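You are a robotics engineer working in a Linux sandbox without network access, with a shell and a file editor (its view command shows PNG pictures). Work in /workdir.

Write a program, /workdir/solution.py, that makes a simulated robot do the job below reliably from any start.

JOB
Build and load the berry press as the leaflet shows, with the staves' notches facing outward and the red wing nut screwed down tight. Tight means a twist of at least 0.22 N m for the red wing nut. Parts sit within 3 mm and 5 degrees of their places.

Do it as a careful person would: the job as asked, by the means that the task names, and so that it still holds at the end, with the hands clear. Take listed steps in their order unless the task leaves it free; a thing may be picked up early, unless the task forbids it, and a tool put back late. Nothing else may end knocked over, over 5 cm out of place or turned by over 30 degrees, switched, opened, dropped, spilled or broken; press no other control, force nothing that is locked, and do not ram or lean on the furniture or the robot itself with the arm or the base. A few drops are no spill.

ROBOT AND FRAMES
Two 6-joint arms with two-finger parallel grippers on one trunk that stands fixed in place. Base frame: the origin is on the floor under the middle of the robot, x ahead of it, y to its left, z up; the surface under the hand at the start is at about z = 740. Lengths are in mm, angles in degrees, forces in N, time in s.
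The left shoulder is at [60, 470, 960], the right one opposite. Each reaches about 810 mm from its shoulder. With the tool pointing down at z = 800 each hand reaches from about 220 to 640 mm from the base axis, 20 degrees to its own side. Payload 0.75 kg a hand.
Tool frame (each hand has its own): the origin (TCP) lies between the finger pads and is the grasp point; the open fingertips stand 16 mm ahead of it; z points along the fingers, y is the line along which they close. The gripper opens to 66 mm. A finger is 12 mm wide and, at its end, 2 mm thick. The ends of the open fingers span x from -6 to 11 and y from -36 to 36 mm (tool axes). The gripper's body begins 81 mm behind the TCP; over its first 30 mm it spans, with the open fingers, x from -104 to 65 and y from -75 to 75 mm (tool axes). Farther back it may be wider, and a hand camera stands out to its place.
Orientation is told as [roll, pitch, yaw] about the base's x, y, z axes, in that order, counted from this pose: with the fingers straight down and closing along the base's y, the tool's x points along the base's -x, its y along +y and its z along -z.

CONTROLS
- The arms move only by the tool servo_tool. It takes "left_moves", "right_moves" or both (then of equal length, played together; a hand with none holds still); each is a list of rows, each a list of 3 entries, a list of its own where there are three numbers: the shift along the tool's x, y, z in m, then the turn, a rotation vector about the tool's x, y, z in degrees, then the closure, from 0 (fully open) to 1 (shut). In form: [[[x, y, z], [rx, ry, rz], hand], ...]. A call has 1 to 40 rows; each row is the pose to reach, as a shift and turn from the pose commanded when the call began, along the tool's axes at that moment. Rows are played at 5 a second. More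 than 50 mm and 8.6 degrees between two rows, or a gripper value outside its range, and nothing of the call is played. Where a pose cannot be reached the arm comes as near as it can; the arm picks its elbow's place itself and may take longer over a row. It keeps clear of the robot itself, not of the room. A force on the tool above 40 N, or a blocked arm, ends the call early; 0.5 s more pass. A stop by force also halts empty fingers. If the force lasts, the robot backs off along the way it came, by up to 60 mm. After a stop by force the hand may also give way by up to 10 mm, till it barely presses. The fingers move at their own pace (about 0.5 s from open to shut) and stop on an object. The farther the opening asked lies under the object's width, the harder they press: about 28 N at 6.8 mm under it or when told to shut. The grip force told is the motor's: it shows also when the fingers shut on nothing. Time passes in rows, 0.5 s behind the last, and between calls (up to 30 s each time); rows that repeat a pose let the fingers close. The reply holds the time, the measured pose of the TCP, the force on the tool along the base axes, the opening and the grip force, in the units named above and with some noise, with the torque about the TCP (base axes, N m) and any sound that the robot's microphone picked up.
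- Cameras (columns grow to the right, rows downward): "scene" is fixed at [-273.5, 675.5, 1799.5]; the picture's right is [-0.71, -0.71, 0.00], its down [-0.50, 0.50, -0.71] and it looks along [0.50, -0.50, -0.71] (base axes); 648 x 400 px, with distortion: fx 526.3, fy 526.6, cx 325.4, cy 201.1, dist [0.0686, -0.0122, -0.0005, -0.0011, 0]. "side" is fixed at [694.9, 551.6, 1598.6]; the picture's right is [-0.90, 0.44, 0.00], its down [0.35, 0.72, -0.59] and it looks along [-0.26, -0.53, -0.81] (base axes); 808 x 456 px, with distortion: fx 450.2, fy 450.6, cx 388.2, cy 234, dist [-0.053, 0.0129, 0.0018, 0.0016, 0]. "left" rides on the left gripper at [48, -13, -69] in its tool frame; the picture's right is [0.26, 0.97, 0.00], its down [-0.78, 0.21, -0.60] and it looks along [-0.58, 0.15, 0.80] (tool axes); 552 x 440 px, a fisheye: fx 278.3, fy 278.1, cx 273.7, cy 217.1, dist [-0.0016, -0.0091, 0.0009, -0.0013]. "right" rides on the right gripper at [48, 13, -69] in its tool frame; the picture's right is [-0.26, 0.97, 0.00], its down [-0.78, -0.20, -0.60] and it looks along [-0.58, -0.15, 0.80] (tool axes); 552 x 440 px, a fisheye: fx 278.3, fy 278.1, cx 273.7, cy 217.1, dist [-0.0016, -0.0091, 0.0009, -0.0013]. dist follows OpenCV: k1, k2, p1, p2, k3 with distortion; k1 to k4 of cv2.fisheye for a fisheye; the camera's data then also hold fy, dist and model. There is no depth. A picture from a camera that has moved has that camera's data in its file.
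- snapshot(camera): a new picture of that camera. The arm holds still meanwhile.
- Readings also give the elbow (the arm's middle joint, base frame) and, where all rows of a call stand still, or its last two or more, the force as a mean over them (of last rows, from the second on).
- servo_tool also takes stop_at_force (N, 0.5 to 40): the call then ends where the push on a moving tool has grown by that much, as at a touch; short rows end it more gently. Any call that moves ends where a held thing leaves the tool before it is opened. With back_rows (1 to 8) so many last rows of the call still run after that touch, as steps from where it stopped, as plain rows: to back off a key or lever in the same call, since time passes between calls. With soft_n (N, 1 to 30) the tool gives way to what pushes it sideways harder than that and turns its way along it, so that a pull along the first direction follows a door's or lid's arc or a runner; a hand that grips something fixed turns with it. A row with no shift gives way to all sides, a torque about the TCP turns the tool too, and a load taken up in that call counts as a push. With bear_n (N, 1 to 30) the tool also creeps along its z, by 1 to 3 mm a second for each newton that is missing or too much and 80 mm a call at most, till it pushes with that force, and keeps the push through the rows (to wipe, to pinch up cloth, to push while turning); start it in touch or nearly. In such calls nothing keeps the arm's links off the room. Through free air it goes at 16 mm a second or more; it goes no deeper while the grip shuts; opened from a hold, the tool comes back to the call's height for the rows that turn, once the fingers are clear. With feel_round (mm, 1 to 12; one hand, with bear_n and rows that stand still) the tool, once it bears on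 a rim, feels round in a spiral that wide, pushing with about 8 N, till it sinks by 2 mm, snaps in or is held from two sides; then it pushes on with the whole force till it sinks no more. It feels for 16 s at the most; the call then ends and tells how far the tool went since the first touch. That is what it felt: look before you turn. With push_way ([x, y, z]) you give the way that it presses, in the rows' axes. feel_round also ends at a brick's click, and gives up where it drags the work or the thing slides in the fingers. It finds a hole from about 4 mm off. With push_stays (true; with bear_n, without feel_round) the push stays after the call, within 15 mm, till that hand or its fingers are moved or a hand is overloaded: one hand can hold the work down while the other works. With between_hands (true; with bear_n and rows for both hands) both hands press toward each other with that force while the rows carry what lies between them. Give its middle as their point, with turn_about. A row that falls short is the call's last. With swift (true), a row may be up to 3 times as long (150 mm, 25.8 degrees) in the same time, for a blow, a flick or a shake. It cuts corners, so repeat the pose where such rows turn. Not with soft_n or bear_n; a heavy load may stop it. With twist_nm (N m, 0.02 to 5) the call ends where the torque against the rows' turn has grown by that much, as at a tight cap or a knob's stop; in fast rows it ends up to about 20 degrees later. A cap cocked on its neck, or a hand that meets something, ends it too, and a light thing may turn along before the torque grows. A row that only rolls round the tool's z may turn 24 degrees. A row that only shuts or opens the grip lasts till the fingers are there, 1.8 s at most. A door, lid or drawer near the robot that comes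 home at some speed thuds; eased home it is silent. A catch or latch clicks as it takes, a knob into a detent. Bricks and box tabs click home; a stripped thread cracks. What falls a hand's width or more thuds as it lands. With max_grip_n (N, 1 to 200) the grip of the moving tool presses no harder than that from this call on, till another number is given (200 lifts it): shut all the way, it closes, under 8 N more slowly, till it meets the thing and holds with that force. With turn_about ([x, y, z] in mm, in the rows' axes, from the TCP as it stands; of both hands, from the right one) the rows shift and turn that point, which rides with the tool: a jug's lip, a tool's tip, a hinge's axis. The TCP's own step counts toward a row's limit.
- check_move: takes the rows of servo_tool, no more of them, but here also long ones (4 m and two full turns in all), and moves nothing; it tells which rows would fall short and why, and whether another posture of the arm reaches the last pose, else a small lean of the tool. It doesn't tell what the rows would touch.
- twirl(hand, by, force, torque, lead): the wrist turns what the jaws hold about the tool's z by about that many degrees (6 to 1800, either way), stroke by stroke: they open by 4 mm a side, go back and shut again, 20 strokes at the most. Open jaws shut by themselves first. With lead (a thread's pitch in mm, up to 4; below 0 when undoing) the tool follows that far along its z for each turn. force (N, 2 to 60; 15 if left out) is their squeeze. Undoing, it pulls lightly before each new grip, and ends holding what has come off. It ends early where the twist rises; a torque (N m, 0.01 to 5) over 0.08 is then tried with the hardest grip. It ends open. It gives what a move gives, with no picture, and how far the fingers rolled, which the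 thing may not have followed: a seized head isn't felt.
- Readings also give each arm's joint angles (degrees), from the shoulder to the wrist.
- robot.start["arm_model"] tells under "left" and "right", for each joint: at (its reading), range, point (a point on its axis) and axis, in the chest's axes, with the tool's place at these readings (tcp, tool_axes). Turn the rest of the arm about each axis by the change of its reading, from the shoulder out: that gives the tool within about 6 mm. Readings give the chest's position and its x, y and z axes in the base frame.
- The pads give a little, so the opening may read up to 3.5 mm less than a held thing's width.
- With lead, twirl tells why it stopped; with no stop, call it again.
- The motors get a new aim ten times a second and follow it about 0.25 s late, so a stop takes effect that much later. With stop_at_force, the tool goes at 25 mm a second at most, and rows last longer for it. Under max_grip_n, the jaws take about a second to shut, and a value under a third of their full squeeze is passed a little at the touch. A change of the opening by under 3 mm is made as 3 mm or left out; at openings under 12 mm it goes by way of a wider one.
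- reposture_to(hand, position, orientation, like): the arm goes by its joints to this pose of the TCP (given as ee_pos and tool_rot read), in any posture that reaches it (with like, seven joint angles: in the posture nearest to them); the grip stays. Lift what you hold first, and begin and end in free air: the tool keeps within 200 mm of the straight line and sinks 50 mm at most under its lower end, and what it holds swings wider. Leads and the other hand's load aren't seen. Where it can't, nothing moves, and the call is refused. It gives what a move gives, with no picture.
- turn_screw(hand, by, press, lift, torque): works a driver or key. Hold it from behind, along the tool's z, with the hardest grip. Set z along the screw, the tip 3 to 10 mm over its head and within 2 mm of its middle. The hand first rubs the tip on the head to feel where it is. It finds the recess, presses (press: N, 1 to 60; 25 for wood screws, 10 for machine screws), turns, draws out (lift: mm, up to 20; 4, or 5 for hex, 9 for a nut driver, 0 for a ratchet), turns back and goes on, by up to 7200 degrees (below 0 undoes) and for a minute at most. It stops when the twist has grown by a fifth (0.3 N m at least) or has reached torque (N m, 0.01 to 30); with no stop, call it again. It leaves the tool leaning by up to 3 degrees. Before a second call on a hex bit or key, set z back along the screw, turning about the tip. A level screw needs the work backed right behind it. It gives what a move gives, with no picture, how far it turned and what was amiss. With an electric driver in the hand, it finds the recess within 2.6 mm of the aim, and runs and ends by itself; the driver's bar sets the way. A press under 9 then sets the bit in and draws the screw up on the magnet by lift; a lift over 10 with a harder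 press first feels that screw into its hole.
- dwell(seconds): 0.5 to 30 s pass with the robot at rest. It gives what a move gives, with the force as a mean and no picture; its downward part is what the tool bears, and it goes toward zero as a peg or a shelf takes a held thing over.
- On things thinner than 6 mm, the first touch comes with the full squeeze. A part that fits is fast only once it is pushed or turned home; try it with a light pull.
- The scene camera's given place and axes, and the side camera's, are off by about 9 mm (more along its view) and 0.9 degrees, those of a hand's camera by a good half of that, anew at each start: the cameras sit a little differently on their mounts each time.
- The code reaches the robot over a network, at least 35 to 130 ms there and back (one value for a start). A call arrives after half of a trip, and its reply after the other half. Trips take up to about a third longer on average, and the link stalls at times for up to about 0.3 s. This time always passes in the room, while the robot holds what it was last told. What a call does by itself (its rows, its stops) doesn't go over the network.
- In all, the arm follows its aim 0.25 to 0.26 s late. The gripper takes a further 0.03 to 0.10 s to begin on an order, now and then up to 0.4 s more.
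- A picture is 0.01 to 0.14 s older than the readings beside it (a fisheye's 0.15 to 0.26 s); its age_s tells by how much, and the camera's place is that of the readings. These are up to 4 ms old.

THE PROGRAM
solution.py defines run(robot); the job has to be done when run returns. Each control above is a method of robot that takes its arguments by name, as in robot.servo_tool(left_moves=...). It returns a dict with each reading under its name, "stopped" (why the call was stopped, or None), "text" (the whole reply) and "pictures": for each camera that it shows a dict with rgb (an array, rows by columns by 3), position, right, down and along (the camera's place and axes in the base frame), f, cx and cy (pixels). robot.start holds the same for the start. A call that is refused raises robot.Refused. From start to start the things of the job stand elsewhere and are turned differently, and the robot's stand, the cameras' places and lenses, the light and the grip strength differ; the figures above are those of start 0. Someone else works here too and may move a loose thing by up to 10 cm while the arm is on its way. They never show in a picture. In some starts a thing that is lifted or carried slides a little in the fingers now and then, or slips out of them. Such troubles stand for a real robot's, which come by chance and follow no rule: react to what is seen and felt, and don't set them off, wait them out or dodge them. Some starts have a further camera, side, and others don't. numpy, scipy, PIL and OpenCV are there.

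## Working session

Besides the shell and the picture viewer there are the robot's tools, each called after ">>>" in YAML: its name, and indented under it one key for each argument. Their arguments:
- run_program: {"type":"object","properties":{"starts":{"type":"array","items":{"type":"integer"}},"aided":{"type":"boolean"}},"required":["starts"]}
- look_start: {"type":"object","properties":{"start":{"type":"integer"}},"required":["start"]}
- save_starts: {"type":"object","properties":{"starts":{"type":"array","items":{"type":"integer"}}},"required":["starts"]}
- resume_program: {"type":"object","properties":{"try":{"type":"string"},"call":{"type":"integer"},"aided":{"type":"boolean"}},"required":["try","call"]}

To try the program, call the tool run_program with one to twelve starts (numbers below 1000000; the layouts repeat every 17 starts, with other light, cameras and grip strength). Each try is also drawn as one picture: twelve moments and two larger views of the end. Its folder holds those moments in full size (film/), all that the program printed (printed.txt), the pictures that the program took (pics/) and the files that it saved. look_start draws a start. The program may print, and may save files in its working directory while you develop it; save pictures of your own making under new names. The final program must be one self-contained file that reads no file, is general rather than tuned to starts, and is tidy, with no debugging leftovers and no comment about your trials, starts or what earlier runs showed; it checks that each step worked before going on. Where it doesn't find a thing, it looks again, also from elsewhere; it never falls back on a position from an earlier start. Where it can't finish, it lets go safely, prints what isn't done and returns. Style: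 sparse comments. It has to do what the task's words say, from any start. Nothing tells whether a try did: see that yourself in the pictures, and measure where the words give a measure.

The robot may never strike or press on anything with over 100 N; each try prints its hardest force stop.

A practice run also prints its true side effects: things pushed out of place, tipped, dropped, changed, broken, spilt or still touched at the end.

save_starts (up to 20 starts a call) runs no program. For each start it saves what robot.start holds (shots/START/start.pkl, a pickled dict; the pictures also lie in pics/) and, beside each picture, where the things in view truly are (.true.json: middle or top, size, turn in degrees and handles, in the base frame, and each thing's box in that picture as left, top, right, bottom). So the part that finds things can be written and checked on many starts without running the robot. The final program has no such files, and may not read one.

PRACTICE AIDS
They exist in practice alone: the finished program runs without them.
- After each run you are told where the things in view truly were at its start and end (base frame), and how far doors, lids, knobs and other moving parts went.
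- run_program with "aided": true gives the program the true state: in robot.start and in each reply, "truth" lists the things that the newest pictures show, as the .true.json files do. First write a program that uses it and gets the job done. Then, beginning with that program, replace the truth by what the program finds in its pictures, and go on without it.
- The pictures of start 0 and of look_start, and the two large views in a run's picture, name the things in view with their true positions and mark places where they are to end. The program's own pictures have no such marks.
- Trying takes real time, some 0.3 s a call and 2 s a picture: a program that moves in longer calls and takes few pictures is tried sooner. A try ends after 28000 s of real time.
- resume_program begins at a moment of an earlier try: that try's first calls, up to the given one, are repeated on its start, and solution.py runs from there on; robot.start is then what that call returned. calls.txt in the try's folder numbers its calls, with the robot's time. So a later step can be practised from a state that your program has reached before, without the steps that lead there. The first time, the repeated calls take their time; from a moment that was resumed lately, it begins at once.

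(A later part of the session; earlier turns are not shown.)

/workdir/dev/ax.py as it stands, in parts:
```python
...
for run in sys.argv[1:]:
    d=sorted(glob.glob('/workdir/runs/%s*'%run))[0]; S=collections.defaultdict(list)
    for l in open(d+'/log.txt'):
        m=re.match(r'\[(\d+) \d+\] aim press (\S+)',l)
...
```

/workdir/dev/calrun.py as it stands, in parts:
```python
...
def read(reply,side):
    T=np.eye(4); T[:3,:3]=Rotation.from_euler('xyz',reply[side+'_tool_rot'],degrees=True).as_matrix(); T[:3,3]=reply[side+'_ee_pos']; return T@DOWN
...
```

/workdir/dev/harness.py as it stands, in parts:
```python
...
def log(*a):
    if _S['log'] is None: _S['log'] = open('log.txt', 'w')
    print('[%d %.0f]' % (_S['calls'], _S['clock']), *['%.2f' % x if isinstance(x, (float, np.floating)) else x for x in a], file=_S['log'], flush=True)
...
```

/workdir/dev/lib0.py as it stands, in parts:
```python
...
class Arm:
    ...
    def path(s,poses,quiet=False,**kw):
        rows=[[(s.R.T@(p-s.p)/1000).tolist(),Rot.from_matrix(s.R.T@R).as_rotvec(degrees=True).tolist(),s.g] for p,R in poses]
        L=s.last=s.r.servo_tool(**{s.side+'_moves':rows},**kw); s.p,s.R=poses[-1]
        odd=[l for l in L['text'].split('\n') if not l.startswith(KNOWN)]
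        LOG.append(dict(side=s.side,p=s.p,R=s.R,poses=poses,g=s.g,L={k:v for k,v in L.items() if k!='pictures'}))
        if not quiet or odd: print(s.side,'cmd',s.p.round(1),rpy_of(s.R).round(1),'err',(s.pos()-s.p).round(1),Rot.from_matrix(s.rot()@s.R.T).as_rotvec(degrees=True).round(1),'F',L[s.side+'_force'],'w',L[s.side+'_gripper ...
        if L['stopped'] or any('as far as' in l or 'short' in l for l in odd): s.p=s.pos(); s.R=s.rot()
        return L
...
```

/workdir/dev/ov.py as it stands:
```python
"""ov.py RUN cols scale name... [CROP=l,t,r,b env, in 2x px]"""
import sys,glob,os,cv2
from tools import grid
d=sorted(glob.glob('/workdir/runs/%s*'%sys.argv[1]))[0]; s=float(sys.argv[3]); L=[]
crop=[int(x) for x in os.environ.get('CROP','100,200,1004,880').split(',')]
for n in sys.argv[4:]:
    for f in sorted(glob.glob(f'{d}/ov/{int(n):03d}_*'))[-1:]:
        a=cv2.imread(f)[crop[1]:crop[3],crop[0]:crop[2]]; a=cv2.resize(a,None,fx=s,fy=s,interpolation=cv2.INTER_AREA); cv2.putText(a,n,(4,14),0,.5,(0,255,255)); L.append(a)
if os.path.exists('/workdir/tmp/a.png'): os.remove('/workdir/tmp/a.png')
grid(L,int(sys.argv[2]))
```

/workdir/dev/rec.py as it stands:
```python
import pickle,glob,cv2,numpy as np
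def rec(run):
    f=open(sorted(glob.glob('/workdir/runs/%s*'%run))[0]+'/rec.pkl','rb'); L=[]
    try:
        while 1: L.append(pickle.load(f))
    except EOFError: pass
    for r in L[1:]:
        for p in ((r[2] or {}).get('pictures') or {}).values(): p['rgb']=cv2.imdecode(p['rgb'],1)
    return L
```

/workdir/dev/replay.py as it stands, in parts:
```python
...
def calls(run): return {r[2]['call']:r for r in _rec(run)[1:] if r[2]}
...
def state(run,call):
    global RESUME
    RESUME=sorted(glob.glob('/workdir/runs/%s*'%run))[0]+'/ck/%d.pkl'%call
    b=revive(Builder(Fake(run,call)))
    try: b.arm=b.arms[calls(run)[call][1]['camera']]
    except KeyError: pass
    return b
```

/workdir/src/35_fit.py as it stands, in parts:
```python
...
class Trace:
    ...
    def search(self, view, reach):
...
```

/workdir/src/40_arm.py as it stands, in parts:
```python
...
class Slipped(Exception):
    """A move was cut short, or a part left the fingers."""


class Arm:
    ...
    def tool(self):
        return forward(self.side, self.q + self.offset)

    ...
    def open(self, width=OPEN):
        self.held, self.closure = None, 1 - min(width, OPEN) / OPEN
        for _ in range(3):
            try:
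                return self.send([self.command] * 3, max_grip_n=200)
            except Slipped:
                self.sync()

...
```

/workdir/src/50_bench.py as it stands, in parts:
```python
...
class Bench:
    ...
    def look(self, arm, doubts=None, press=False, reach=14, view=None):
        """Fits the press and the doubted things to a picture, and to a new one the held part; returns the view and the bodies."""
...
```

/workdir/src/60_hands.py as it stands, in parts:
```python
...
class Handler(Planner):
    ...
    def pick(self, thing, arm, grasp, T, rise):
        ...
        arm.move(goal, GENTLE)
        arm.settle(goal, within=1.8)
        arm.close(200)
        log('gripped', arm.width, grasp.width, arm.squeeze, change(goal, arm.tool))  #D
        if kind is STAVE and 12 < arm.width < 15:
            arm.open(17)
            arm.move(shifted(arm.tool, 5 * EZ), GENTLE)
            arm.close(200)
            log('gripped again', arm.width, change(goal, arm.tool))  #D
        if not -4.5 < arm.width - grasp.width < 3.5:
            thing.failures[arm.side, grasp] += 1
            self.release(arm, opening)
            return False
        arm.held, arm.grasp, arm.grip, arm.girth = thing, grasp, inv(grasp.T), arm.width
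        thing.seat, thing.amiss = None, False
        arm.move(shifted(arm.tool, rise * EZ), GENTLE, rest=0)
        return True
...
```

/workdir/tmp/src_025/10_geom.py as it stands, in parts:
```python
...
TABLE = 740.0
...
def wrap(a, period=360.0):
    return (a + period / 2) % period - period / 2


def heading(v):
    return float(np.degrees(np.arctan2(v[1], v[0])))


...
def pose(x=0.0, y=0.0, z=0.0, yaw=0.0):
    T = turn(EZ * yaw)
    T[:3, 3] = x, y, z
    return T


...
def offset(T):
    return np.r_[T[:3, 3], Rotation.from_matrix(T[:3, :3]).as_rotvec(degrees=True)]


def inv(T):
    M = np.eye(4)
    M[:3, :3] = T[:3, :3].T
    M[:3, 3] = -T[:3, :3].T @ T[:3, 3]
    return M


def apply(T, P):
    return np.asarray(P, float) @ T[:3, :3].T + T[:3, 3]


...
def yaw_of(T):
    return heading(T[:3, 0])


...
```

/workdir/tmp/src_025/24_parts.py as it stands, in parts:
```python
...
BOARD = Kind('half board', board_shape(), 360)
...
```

```bash
cd /workdir; cat > dev/dg.py <<'E'
"""dg.py RUN : digest of events per start"""
import sys,glob,re,os
for d in sorted(glob.glob('/workdir/runs/%s*'%sys.argv[1])):
    if not os.path.exists(d+'/log.txt'): continue
    ev=[]; k=''; n=0
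    for l in open(d+'/log.txt'):
        m=re.match(r'\[(\d+) \d+\] (.*)',l)
        if not m: continue
        c,t=m[1],re.sub(r' +',' ',m[2])
        if t.startswith('plan'): k=re.match(r'plan (.*?) \d',t)[1].split()[-1]
        e=None
        if t.startswith('SNAGGED'): e='snag'
        elif t.startswith('RECOVER'): e='DROP' if 'dropped' in t else 'recover'
        elif t.startswith('LOST'): e='LOST-'+re.match(r'LOST (.*?) \[',t)[1].split()[-1]
        elif t.startswith('STOPPED') and 'torque' not in t: e='STOP('+('force' if 'force' in t else 'left' if 'left the' in t else t[20:50])+')'
        elif t.startswith('SHORT'): e='short'
        elif 'TRIES' in t: e='tries%s(%s)'%(re.search(r'TRIES (\d+)',t)[1],t.split()[1])
        elif 'AMISS' in t: e='amiss'
        elif t.startswith('NO FREE'): e='noroute'
        elif t.startswith('REFUSED'): e='REFUSED'
        elif t.startswith('RIGHT'): e='RIGHT'
        elif t.startswith('gripped again'): e='regrip'
        elif t.startswith('stroke'): n+=1; last=t
        elif t.startswith('END'): e='real'+t.split()[-1]; k=''
        if e: ev.append('%s:%s@%s'%(k,e,c))
    p=[l.strip() for l in open(d+'/printed.txt') if 'Not fin' in l or 'Error' in l]
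    print(os.path.basename(d)[4:],'strokes',n,' '.join(ev),p or '')
E
python3 dev/dg.py 026; W=130 ./lg 026_start49 | sed -n '/plan plate/,$p' | grep -v 'settled' | head -50
```

```text
start48 strokes 13 bag:amiss@119 board:snag@398 board:snag@426 board:snag@464 board:snag@472 board:amiss@576 board:amiss@576 board:amiss@596 block:snag@632 :real2210@916 
start49 strokes 0 :STOP(force)@52 bag:amiss@107 board:snag@397 board:snag@421 board:snag@515 board:snag@567 board:amiss@609 board:snag@656 plate:snag@776 plate:snag@792 :real1899@799 ['Not finished: the plate could not be put down']
start50 strokes 13 board:snag@357 board:snag@376 board:snag@419 board:snag@466 board:snag@531 board:snag@553 board:snag@672 hoop:amiss@725 hoop:amiss@748 hoop:amiss@772 block:amiss@841 :real2885@1050 
start51 strokes 13 bag:amiss@107 bag:amiss@125 hoop:amiss@376 hoop:amiss@399 :real1974@790 
start52 strokes 13 hoop:STOP(force)@482 :real2168@877 
start53 strokes 14 bag:amiss@100 board:snag@381 board:snag@404 board:snag@440 board:snag@471 board:snag@474 board:snag@520 block:LOST-block@649 nut:short@782 nut:short@784 :real2430@958 
[754 1120] plan plate 0 cost 5.2 17 [10]
[754 1120] move right 8 lean 40 [510.9 -180.7 740] [392.1 105.1 901.7] True
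[755 1125] arrived [1 1 1.7 0.1 -0.1 -0.2]
[756 1125] sight plate score 0.57 merit 0.56 [0.5 0.8 0 0 0 0] [-0.2 -0.4 -1.2 -0.1 0.3 0]
[760 1130] gripped 31.50 31.60 33.40 [0.3 1.5 0.8 0.4 -0.6 0.2]
[762 1137] arrived [-2.4 -0.5 -10.4 -0.8 0.5 0]
[763 1137] grip 0.61 0.62 [0.1 -0.1 -1 -0.2 1.7 0]
[763 1137] aim 0.58 [-1.6 -0.5 -0.3 0.1 -0.2 0.2]
[771 1147] grip 0.61 0.61 [0.3 0 -0.1 0.1 0.1 0]
[771 1147] aim 0.58 [-0.1 -0.6 -0.2 0.2 -0.3 0.2]
[771 1147] gate [0.2 -0.2 4.2 0.1 -0.2 -0.1]
[772 1149] sunk to 53.30 [0.4 0.5 -53.3 0.1 -0.2 0] [1 2.5 3.1]
[773 1150] sunk to 49 [0.6 -0.3 -51.7 -0.1 -0.2 -0.1] [0.5 2.3 7.2]
[774 1150] grip 0.51 0.60 [0.4 -0.2 0 0.1 3.7 0]
[775 1151] sunk to 43 [1.5 0.3 -41.2 0.2 -0.4 -0.2] [-1.3 -0.7 3.5]
[776 1151] grip 0.50 0.61 [-0.1 0.1 0.3 -0.3 4.4 0.2]
[776 1151] SNAGGED (2.481564948777464, 9.838283556072216)
[778 1156] arrived [-1.8 -0.3 -14.4 -1.5 0.7 -0.1]
[779 1156] grip 0.55 0.55 [-0.1 0.1 -0.1 0.1 -0.1 0]
[779 1156] aim 0.63 [-0.5 -0.5 -0.7 0 -0.2 0.2]
[783 1160] grip 0.56 0.21 [0 0 0 0.1 0 0]
[783 1160] aim 0.62 [0.2 -0.5 0.1 0.2 0.1 0]
[783 1160] gate [0.1 1 1.7 -0.2 -0.6 0.1]
[784 1162] sunk to 53.30 [-0.1 1 -57 -0.3 -0.7 0.3] [-3.7 -7.6 -1.5]
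[786 1165] sunk to 53.30 [0.2 0.4 -54.8 -0.4 -0.7 0.2] [-2.2 -4.4 -0.8]
[787 1166] sunk to 53.30 [0.3 0.4 -54.6 -0.4 -0.7 0.1] [-2.9 -4.1 3.2]
[788 1167] sunk to 53.30 [0.2 0.2 -54.5 -0.5 -0.6 0.2] [3.2 3 4.9]
[789 1168] sunk to 49 [0.9 0.3 -50.9 -0.7 -0.5 0] [2 3.3 5.6]
[790 1168] grip 0.25 0.26 [-0.1 0 0 0 0.9 0]
[791 1170] sunk to 43 [0.7 -0.5 -43.3 -0.7 -0.6 0.1] [0.3 -1 4.5]
[792 1170] grip 0.18 0.29 [2.2 0.1 4.9 -0.3 11.3 0.3]
[792 1170] SNAGGED (6.320243369052038, 21.814431819587313)
[799 1190] arrived [-3.6 1.6 7.8 -0.2 -1.2 -0.1]
[799 1190] END real 1899
```

```bash
cd /workdir; W=112 ./lg 026_start48 | awk -F'[][ ]' '($2>=372 && $2<=490)' | grep -v 'settled\|arrived\|aim\|sight\|plan'
```

```text
[376 628] gripped 14.40 15 25.80 [-0.7 -0.2 -0.1 -0.2 0.1 0.1]
[379 636] grip 0.59 0.59 [0.8 0 0.1 0 0.3 0]
[382 640] grip 0.52 0.55 [0 0.1 0.6 0.3 -0.1 -0.2]
[382 640] gate [0.5 -0.9 -1.9 -0.4 0.8 0.5]
[383 643] sunk to 32 [0.3 -1.5 -38.9 -0.6 1 0.4] [-8.2 7.7 -0.5]
[387 647] sunk to 32 [0.3 0 -36.1 -0.3 1.1 -0.1] [3.8 -2.9 3.3]
[388 648] sunk to 32 [-0.4 0.5 -34 -0.1 1.3 -0.2] [3.6 -3.6 5.2]
[389 649] sunk to 32 [-0.6 0.5 -33.2 -0.1 1.3 -0.2] [-5.5 4.5 4.5]
[393 653] sunk to 32 [0.5 -0.1 -31.1 -0.1 0.9 -0.1] [-7.8 7.5 0.6]
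[394 654] sunk to 29 [0.6 0.9 -31.1 0.1 0.8 -0.2] [3.9 -3.5 6.9]
[395 654] grip 0.40 0.48 [-0.2 0.3 0.2 2.5 -1.1 -0.2]
[397 657] sunk to 24 [1 2.9 -24.8 0.5 1.2 0.1] [8.7 -8.7 8.8]
[398 657] grip 0.22 0.40 [0.3 0.7 -2.5 2.5 -5 -0.6]
[398 657] SNAGGED (5.778222638550091, 8.070946107413594)
[401 662] grip 0.31 0.48 [-0.9 -0.4 3 -0.8 -1 5]
[406 668] grip 0.50 0.66 [0.8 -0.4 2.1 -1.9 1.2 0.7]
[406 668] gate [0.8 0.9 -1.8 1.8 -1.3 -0.9]
[411 673] grip 0.60 0.60 [0 0 -0.1 -0.1 0 0.1]
[411 673] gate [1.1 0.1 -0.6 -0.1 0.1 0.1]
[413 675] grip 0.63 0.62 [0 0 0.1 0 -0.3 -0.1]
[413 675] gate [-0.8 -0.3 -0.1 -0.2 0.9 -0.2]
[414 677] sunk to 32 [-0.5 -0.8 -34.9 -0.3 0.9 -0.4] [5.5 -4.8 3.1]
[416 679] sunk to 32 [-1.2 1.3 -34.5 0.3 1.1 0] [-4.5 4.3 1.2]
[418 682] sunk to 32 [1.2 1.7 -30.9 0.2 0.8 -0.1] [-7.1 4.7 0.4]
[419 683] sunk to 29 [0.2 2.2 -28.9 0.3 1 -0.2] [7.7 -6 7]
[420 683] grip 0.41 0.49 [-1 1 -1 2.4 -3.9 0.2]
[425 688] sunk to 24 [-0.9 1.2 -27.4 -0.3 1.5 -0.6] [-2.5 0.2 5.5]
[426 688] grip 0.38 0.59 [1.5 -0.2 2.4 2.6 3.6 2.8]
[426 688] SNAGGED (8.41508532551345, 12.826110919375543)
[429 697] grip 0.43 0.58 [0.5 -0.5 -0.9 -1.2 -0.4 0.5]
[431 700] sunk to -2 [1.1 0.4 0.4 0.2 -0.1 -0.1] [-5.7 3.4 8.7]
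[435 705] move left 45 lean 12 [421.5 240 740] [414.9 102.2 852] True
[442 714] gripped 14.60 15 25.70 [1 -0.3 -0.5 0 -0.1 0]
[445 722] grip 0.59 0.63 [-0.7 0.5 0.6 -0.7 -0.2 0.2]
[449 727] grip 0.61 0.61 [0 0 0.4 -0.2 -0.8 0.7]
[449 727] gate [0.1 -0.4 0.3 -0.3 1 -0.7]
[450 730] sunk to 32 [-0.4 0.8 -37.6 -0.1 1.4 -0.5] [2.5 -1.5 3.4]
[452 732] sunk to 32 [-0.7 -0.3 -34.9 -0.1 1.5 0.1] [-3.2 2.6 1.7]
[454 734] sunk to 32 [-0.6 1.3 -33.6 0.2 1.5 0] [3.1 -2.9 4.3]
[456 736] sunk to 32 [0 0.4 -31.8 0 1.4 -0.2] [-4.9 3.7 1.3]
[457 737] sunk to 29 [-0.3 1 -31 0 1.4 -0.2] [-2 1.3 4.5]
[458 737] grip 0.49 0.58 [-0.1 0.2 -0.2 2 -2.6 0.9]
[463 743] sunk to 24 [0.1 2.6 -26.6 0.2 1.9 0.1] [6.6 -6.8 9.3]
[464 743] grip 0.31 0.53 [1 -0.1 -1.2 2.1 -3.2 0.8]
[464 743] SNAGGED (4.295840737843504, 7.971788503604422)
[467 748] grip 0.48 0.63 [0 -0.1 2 0.2 -1 3.2]
[472 754] grip 0.56 0.68 [-0.6 -0.4 0.4 -0.4 -2.6 -0.2]
[472 754] SNAGGED (5.595062910230911, 12.183745140485652)
[475 763] grip 0.61 0.66 [0.4 -0.1 -1.6 -0.8 0.2 -0.1]
[477 766] sunk to -2 [0.3 -0.2 0.7 0.1 0.1 0.1] [-2.9 2.4 9.6]
[481 770] move left 34 lean 12 [421.5 240 740] [414.9 102.2 852] True
[487 780] gripped 14.40 15 26.00 [0.5 -0.1 1.1 0 -0.3 0.1]
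[490 787] grip 0.57 0.57 [-0.1 0 -0.8 -0.1 0.8 -0.2]
```

```bash
cd /workdir/dev; CROP=200,160,900,860 python3 ov.py 026_start48 3 0.72 382 395 398 449 458 464
```

```text
(no output)
```

View /workdir/tmp/a.png

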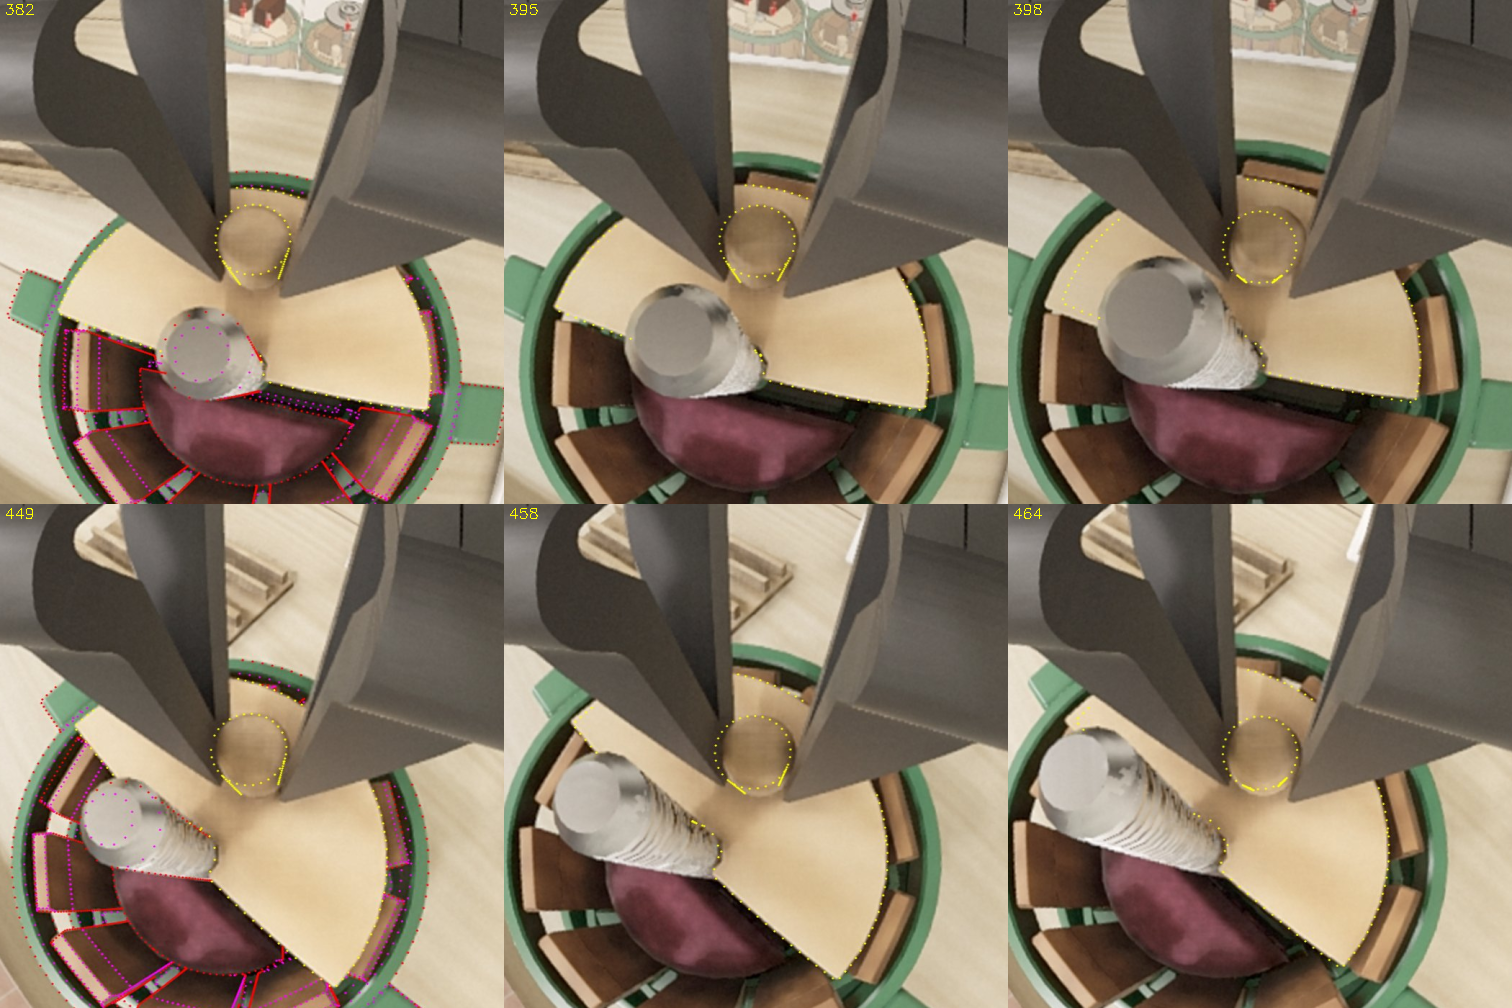

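```bash
cd /workdir/dev; cat > bt.py <<'E'
"""bt.py RUN calls: true board and staves in the true press frame, vs estimate"""
from replay import *
import sys,replay
replay.log=lambda *a:None
run=sys.argv[1]; first=True
for c in map(int,sys.argv[2:]):
    o=calls(run)[c][2]; tr=o['truth']; tr=tr.get('things',tr) if isinstance(tr,dict) else tr
    b=state(run,c); arm=b.arm
    base=[x for x in tr if x['name']=='press base']
    if base: B=pose(*base[0]['centre'][:2],TABLE,base[0]['yaw'])@pose(y=8.4)
    if first: print(base[0], offset(b.base)); first=False
    st=sorted((round(heading(p)),np.hypot(*p[:2]),x['tilt']) for x in tr if 'stave' in x['name'] for p in [apply(inv(B),x['centre'])])
    bd=[x for x in tr if 'board' in x['name']]
    v,bo=b.look(arm,{t:(0.7,0.7,0.5,0.7,0.7,1) for t in b.things if t.seat},True,6); E=inv(b.base)@v.tool@arm.grip
    print(c,'true',*[(apply(inv(B),x['centre'])-[0,0,132],round(wrap(x['yaw']-yaw_of(B),180),1),x['tilt']) for x in bd],'est',apply(E,BOARD.middle)-[0,0,132],'yaw %.1f'%wrap(yaw_of(E),180),'up',np.degrees(E[:2,2]),' '.join('%d:%.1f/%d'%s for s in st if s[0]*apply(E,BOARD.middle)[1]>0))
E
python3 bt.py 026_start48 382 395 398 413 420 449 458 464; python3 - <<'E'
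import sys; sys.path.insert(0,'/workdir/dev')
import os; os.chdir('/workdir/dev')
from replay import *
o=calls('026_start48')[382][2]; tr=o['truth']; tr=tr.get('things',tr) if isinstance(tr,dict) else tr
print([x for x in tr if 'board' in x['name']], [x for x in tr if 'stave' in x['name']][:1], BOARD.middle)
E
```

```text
{'name': 'press base', 'centre': [379.0, 104.0, 848.0], 'size': [198.0, 233.0, 216.0], 'yaw': -87.0, 'tilt': 0, 'foot_top_z': [740.0, 956.0]} [387.5 101.1 740.    0.    0.  -87.7]
382 true (array([-1.2, 25.7, 41. ]), 0.0, 1) est [-0.8 25.3 42.9] yaw -0.5 up [ 0.4 -0.8] 17:62.3/0 55:62.3/0 90:63.7/0 126:63.5/0 161:61.8/3
395 true (array([-0.2, 25.7, 30. ]), 0.0, 4) est [ 0.2 25.2 30.9] yaw 0.0 up [ 2.7 -1.8] 17:62.3/0 55:62.3/0 90:63.7/0 126:63.5/0 161:61.8/3
398 true (array([ 0.7, 24.6, 24. ]), 2.0, 11) est [ 1.3 25.9 22.1] yaw -0.4 up [ 4.9 -7.3] 17:62.3/0 55:62.3/0 90:63.7/0 126:63.5/0 162:61.6/3
413 true (array([-2.1, 27.8, 39. ]), 0.0, 1) est [-1.1 27.4 41.1] yaw 0.2 up [ 0.2 -0.9] 17:62.3/0 55:62.3/0 90:63.7/0 126:63.5/0 162:61.6/2
420 true (array([-0.2, 26.7, 28. ]), 1.0, 6) est [-0.2 25.6 28.4] yaw 0.5 up [ 1.9 -5.1] 17:62.3/0 55:62.3/0 90:63.7/0 126:63.5/0 162:61.6/2
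449 true (array([-1.2, 25.7, 39. ]), 1.0, 0) est [-0.3 25.7 40.7] yaw 0.7 up [ 0.3 -1. ] 17:62.3/0 55:62.3/0 90:63.7/0 126:63.5/0 162:61.6/2
458 true (array([-1.2, 25.7, 30. ]), 2.0, 4) est [-0.2 25.5 30.8] yaw 1.3 up [ 3.1 -2.7] 17:62.3/0 55:62.3/0 90:63.7/0 126:63.5/0 162:61.6/2
464 true (array([-0.3, 24.7, 26. ]), 4.0, 10) est [ 0.4 26.1 25.1] yaw 2.1 up [ 6.4 -4.9] 17:62.3/0 55:62.3/0 90:63.7/0 126:63.5/0 162:61.6/3
[{'name': 'half board', 'centre': [413.0, 107.0, 913.0], 'size': [106.0, 53.0, 40.0], 'yaw': -87.0, 'tilt': 1, 'foot_top_z': [892.0, 934.0]}] [{'name': 'oak stave', 'centre': [451.0, 108.0, 837.0], 'size': [29.0, 14.0, 95.0], 'yaw': 93.0, 'tilt': 0, 'foot_top_z': [790.0, 885.0]}] [ 0.   0.1 20. ]
```

```bash
cd /workdir/dev; cat > st.py <<'E'
"""st.py RUN... : true stave radius/tilt and hoop offset over time (changes only)"""
from replay import *
import sys,replay,re
for run in sys.argv[1:]:
    d=sorted(glob.glob('/workdir/runs/%s*'%run))[0]; L=open(d+'/log.txt').read()
    marks={m[2]:int(m[1]) for m in re.finditer(r'\[(\d+) \d+\] MARK (.*?) real',L)}
    C=calls(run); snaps=[c for c,r in C.items() if r[0]=='snapshot']; seen={}; B=None; last=None
    for c in snaps:
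        tr=C[c][2]['truth']; tr=tr.get('things',tr) if isinstance(tr,dict) else tr
        base=[x for x in tr if x['name']=='press base']
        if base: B=pose(*base[0]['centre'][:2],TABLE,base[0]['yaw'])@pose(y=8.4)
        if B is None or c<marks['pulp bag']: continue
        for x in tr:
            p=apply(inv(B),x['centre'])
            if 'stave' in x['name'] and np.hypot(*p[:2])<70 and p[2]<100: seen[round((heading(p)-18)/36)%10]=(np.hypot(*p[:2]),x['tilt'])
            if 'hoop' in x['name'] and np.hypot(*p[:2])<20: seen['h']=p
        if c in [max(s for s in snaps if s<=m) for k,m in marks.items() if k in('stave','hoop','half board')]:
            print(run[-2:],c,' '.join('%4.1f%s'%(seen[k][0]-62.7,'/%d'%seen[k][1] if seen[k][1] else '  ') for k in range(10) if k in seen),'hoop',seen.get('h'))
    calls.cache_clear()
E
python3 st.py 026_start{48,49,50,51,52,53}
```

```text
48 330 -0.4   -0.4    1.0    0.8    1.1    0.9    0.1   -0.3   -0.3   -1.0   hoop None
48 350 -0.4   -0.4    1.0    0.8   -0.9/3 -1.3/3  0.1   -0.3   -0.3   -1.0   hoop [ -0.6  -0.4 135. ]
48 612 -0.4   -0.4    1.0    0.8    0.1    0.9    0.1   -0.3   -0.9   -0.1/1 hoop [  0.4  -0.4 135. ]
49 353  0.4    0.0    0.6    0.5   -0.7   -0.6    0.5    0.0    0.7    1.4   hoop None
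49 373  0.4    0.0    0.6    0.5   -2.0/3 -1.6/3  0.5    0.0    0.7    1.4   hoop [  0.1  -1.3 135. ]
49 698 -0.6    0.0    0.6    0.5    0.2   -0.8/1  0.5    0.0    0.7    0.1   hoop [ -2.   -0.6 135. ]
50 311 -0.1    0.6    0.9    1.1   -0.0    0.2   -0.0   -0.3   -0.3    0.2   hoop None
50 334 -0.1    1.1    0.9/1  1.1   -1.0/3 -1.7/4 -0.0   -0.3   -0.3    0.2   hoop [  0.2   1.6 135. ]
50 772 -0.1   -0.3   -0.1    0.5   -0.0    0.5    0.5   -0.3    0.5   -0.1   hoop [  1.1  -0.4 135. ]
51 356  0.2    1.0    0.3    0.7   -0.4    0.1   -0.6   -0.8    0.5    1.3   hoop None
51 420  0.7    1.0    0.3    0.7   -0.4    0.1   -0.6   -0.8    0.5    0.4   hoop [ -0.9   0.8 135. ]
51 522  0.7    1.0    0.3    0.7   -0.4    0.1   -0.6   -0.8    0.5    0.4   hoop [ -0.9   0.8 135. ]
52 461  0.0    0.6    0.6    1.5   -0.1    0.3    0.6   -0.7   -0.3    0.4   hoop None
52 487  0.0    0.6    0.6    1.5    0.4   -0.7/2  0.6    0.3   -0.3    0.4   hoop [ -2.1  -0.6 135. ]
52 604  0.0    0.6    0.6    1.5    0.4   -0.7/2  0.6    0.3   -0.3    0.4   hoop [ -1.1  -0.5 135. ]
53 319  0.7   -0.3   -0.5    0.0   -0.6    0.1    0.2    0.2    0.5    0.5   hoop None
53 338  0.7   -0.3   -0.5    0.0   -1.6/2  0.5    0.2    0.2    0.5    0.5   hoop [ -0.9   0.8 135. ]
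53 630 -0.2    0.2   -0.6    0.0   -0.8/1  0.5    0.2    0.2    0.5   -0.4   hoop [ -1.9   0.9 135. ]
```

```bash
cd /workdir; for s in 48 49 50 51 52 53; do W=105 ./lg 026_start$s | sed -n '/plan hoop/,/MARK hoop/p' | grep 'move\|sunk\|seated\|STOP' | head -5; done; cd dev;  CROP=200,160,900,860 python3 ov.py 026_start48 2 0.7 345 350; ls ../runs/026_start48/ov | awk -F_ '$1>=335 && $1<=351 {printf "%s ", $1}'
```

```text
[330 549] move left 25 lean 0 [325.7 318.6 740] [387.5 101.1 867.6] True
[344 574] sunk to 8 [0.5 0.4 -10.1 0.1 0.4 0.1] [0.4 -1.1 0.6]
[345 576] sunk to 5 [0.3 0.8 -5.6 0.2 0.4 0.1] [1.4 -0.4 2.5]
[350 581] seated hoop score 0.58 [0.5 -0.5 0 0 -0.7] TRUE [-0.7 -0.4 -0.6] yaw -0.3 tilt 0 base [-0.1 3.2
[598 930] move left 61 lean 0 [387 100.6 867.6] [387.5 101.1 867.6] True
[353 579] move left 25 lean 0 [348.3 431.2 740] [392.1 105.1 867.6] True
[367 606] sunk to 8 [-1.1 1.3 -8.3 0.5 0.5 0] [1.2 -0.6 1]
[368 607] sunk to 5 [-1.5 1.6 -8 0.6 0.6 0] [1.7 -3.4 7.6]
[373 613] seated hoop score 0.56 [0.5 -0.7 0 0 0.2] TRUE [0.2 -1.3 -0.6] yaw -0.5 tilt 0 base [-3.7 -4]
[695 1029] move left 61 lean 0 [391.3 104.7 867.6] [392.1 105.1 867.6] True
[311 527] move left 25 lean 0 [250.1 243.6 740] [300.8 37.1 867.6] True
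[328 554] sunk to 8 [0.1 0.6 -7.7 0 0.5 -0.1] [1.2 -2.1 0.1]
[329 555] sunk to 5 [0.2 0.2 -4.7 -0.1 0.4 -0.1] [-0.1 0.2 1.4]
[334 560] seated hoop score 0.52 [0.6 1.4 0 0 1.5] TRUE [0.1 1.6 -0.6] yaw 2.3 tilt 0 base [-2.4 4]
[705 1030] move right 61 lean 0 [302.3 36.5 867.6] [300.8 37.1 867.6] True
[356 596] move left 25 lean 0 [297.2 271.3 740] [335.3 66 867.6] True
[370 623] sunk to 8 [0.9 -0.7 -8.8 -0.2 0 0] [2 -1 1.4]
[371 624] sunk to 5 [0.7 -0.7 -4.9 -0.2 0.1 0] [-1 -1.4 0.9]
[376 630] seated hoop score 0.53 [-0.3 -2.6 0 0 -0.2] AMISS TRUE [-0.3 -2.3 -0.6] yaw 0.3 tilt 0 base [-5
[376 630] move left 61 lean 0 [332.7 66 867.6] [335.3 66 867.6] True
[461 749] move left 25 lean 0 [423.5 341.5 740] [413.1 125.6 867.6] True
[479 778] sunk to 8 [0.1 -0.5 -7.5 0.2 0.8 0.1] [0.3 -1.1 1]
[480 778] sunk to 5 [0.2 -0.6 -4 0 0.6 0.1] [-1.7 1.3 -0.7]
[482 780] STOPPED stopped in row 1 (left hand): the force on the tool passed its limit at 40 N (the readi
[487 786] seated hoop score 0.54 [-0.5 -0.9 0 0 0.4] 
[319 528] move left 25 lean 0 [343.8 446.2 740] [458.8 178.4 867.6] True
[332 552] sunk to 8 [-1.1 -0.1 -8.9 0.1 0.3 0] [0.4 -1.3 1]
[333 554] sunk to 5 [-1.5 -0.1 -5.9 0.1 0.4 -0.1] [1.5 -1.1 5.1]
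[338 559] seated hoop score 0.52 [0.2 0.9 0 0 -0.1] TRUE [-0.8 0.8 -0.6] yaw -0.6 tilt 0 base [-11.5 -3.3
[628 960] move left 61 lean 0 [459.8 178.4 867.6] [458.8 178.4 867.6] True
339 343 350 350 
```

```bash
cd /workdir && wc -l src/*.py && ls
```

```text
   91 src/10_geom.py
   37 src/15_kin.py
  137 src/18_shape.py
   41 src/20_shapes.py
   27 src/22_base.py
   73 src/24_parts.py
   48 src/30_view.py
   28 src/32_colours.py
  161 src/35_fit.py
  131 src/37_find.py
   44 src/38_calib.py
  190 src/40_arm.py
  160 src/45_plan.py
  281 src/50_bench.py
  132 src/55_planner.py
  244 src/60_hands.py
  207 src/70_job.py
 2032 total
build.py
dev
lg
pics
runs
shots
solution.py
src
start0
tmp
```

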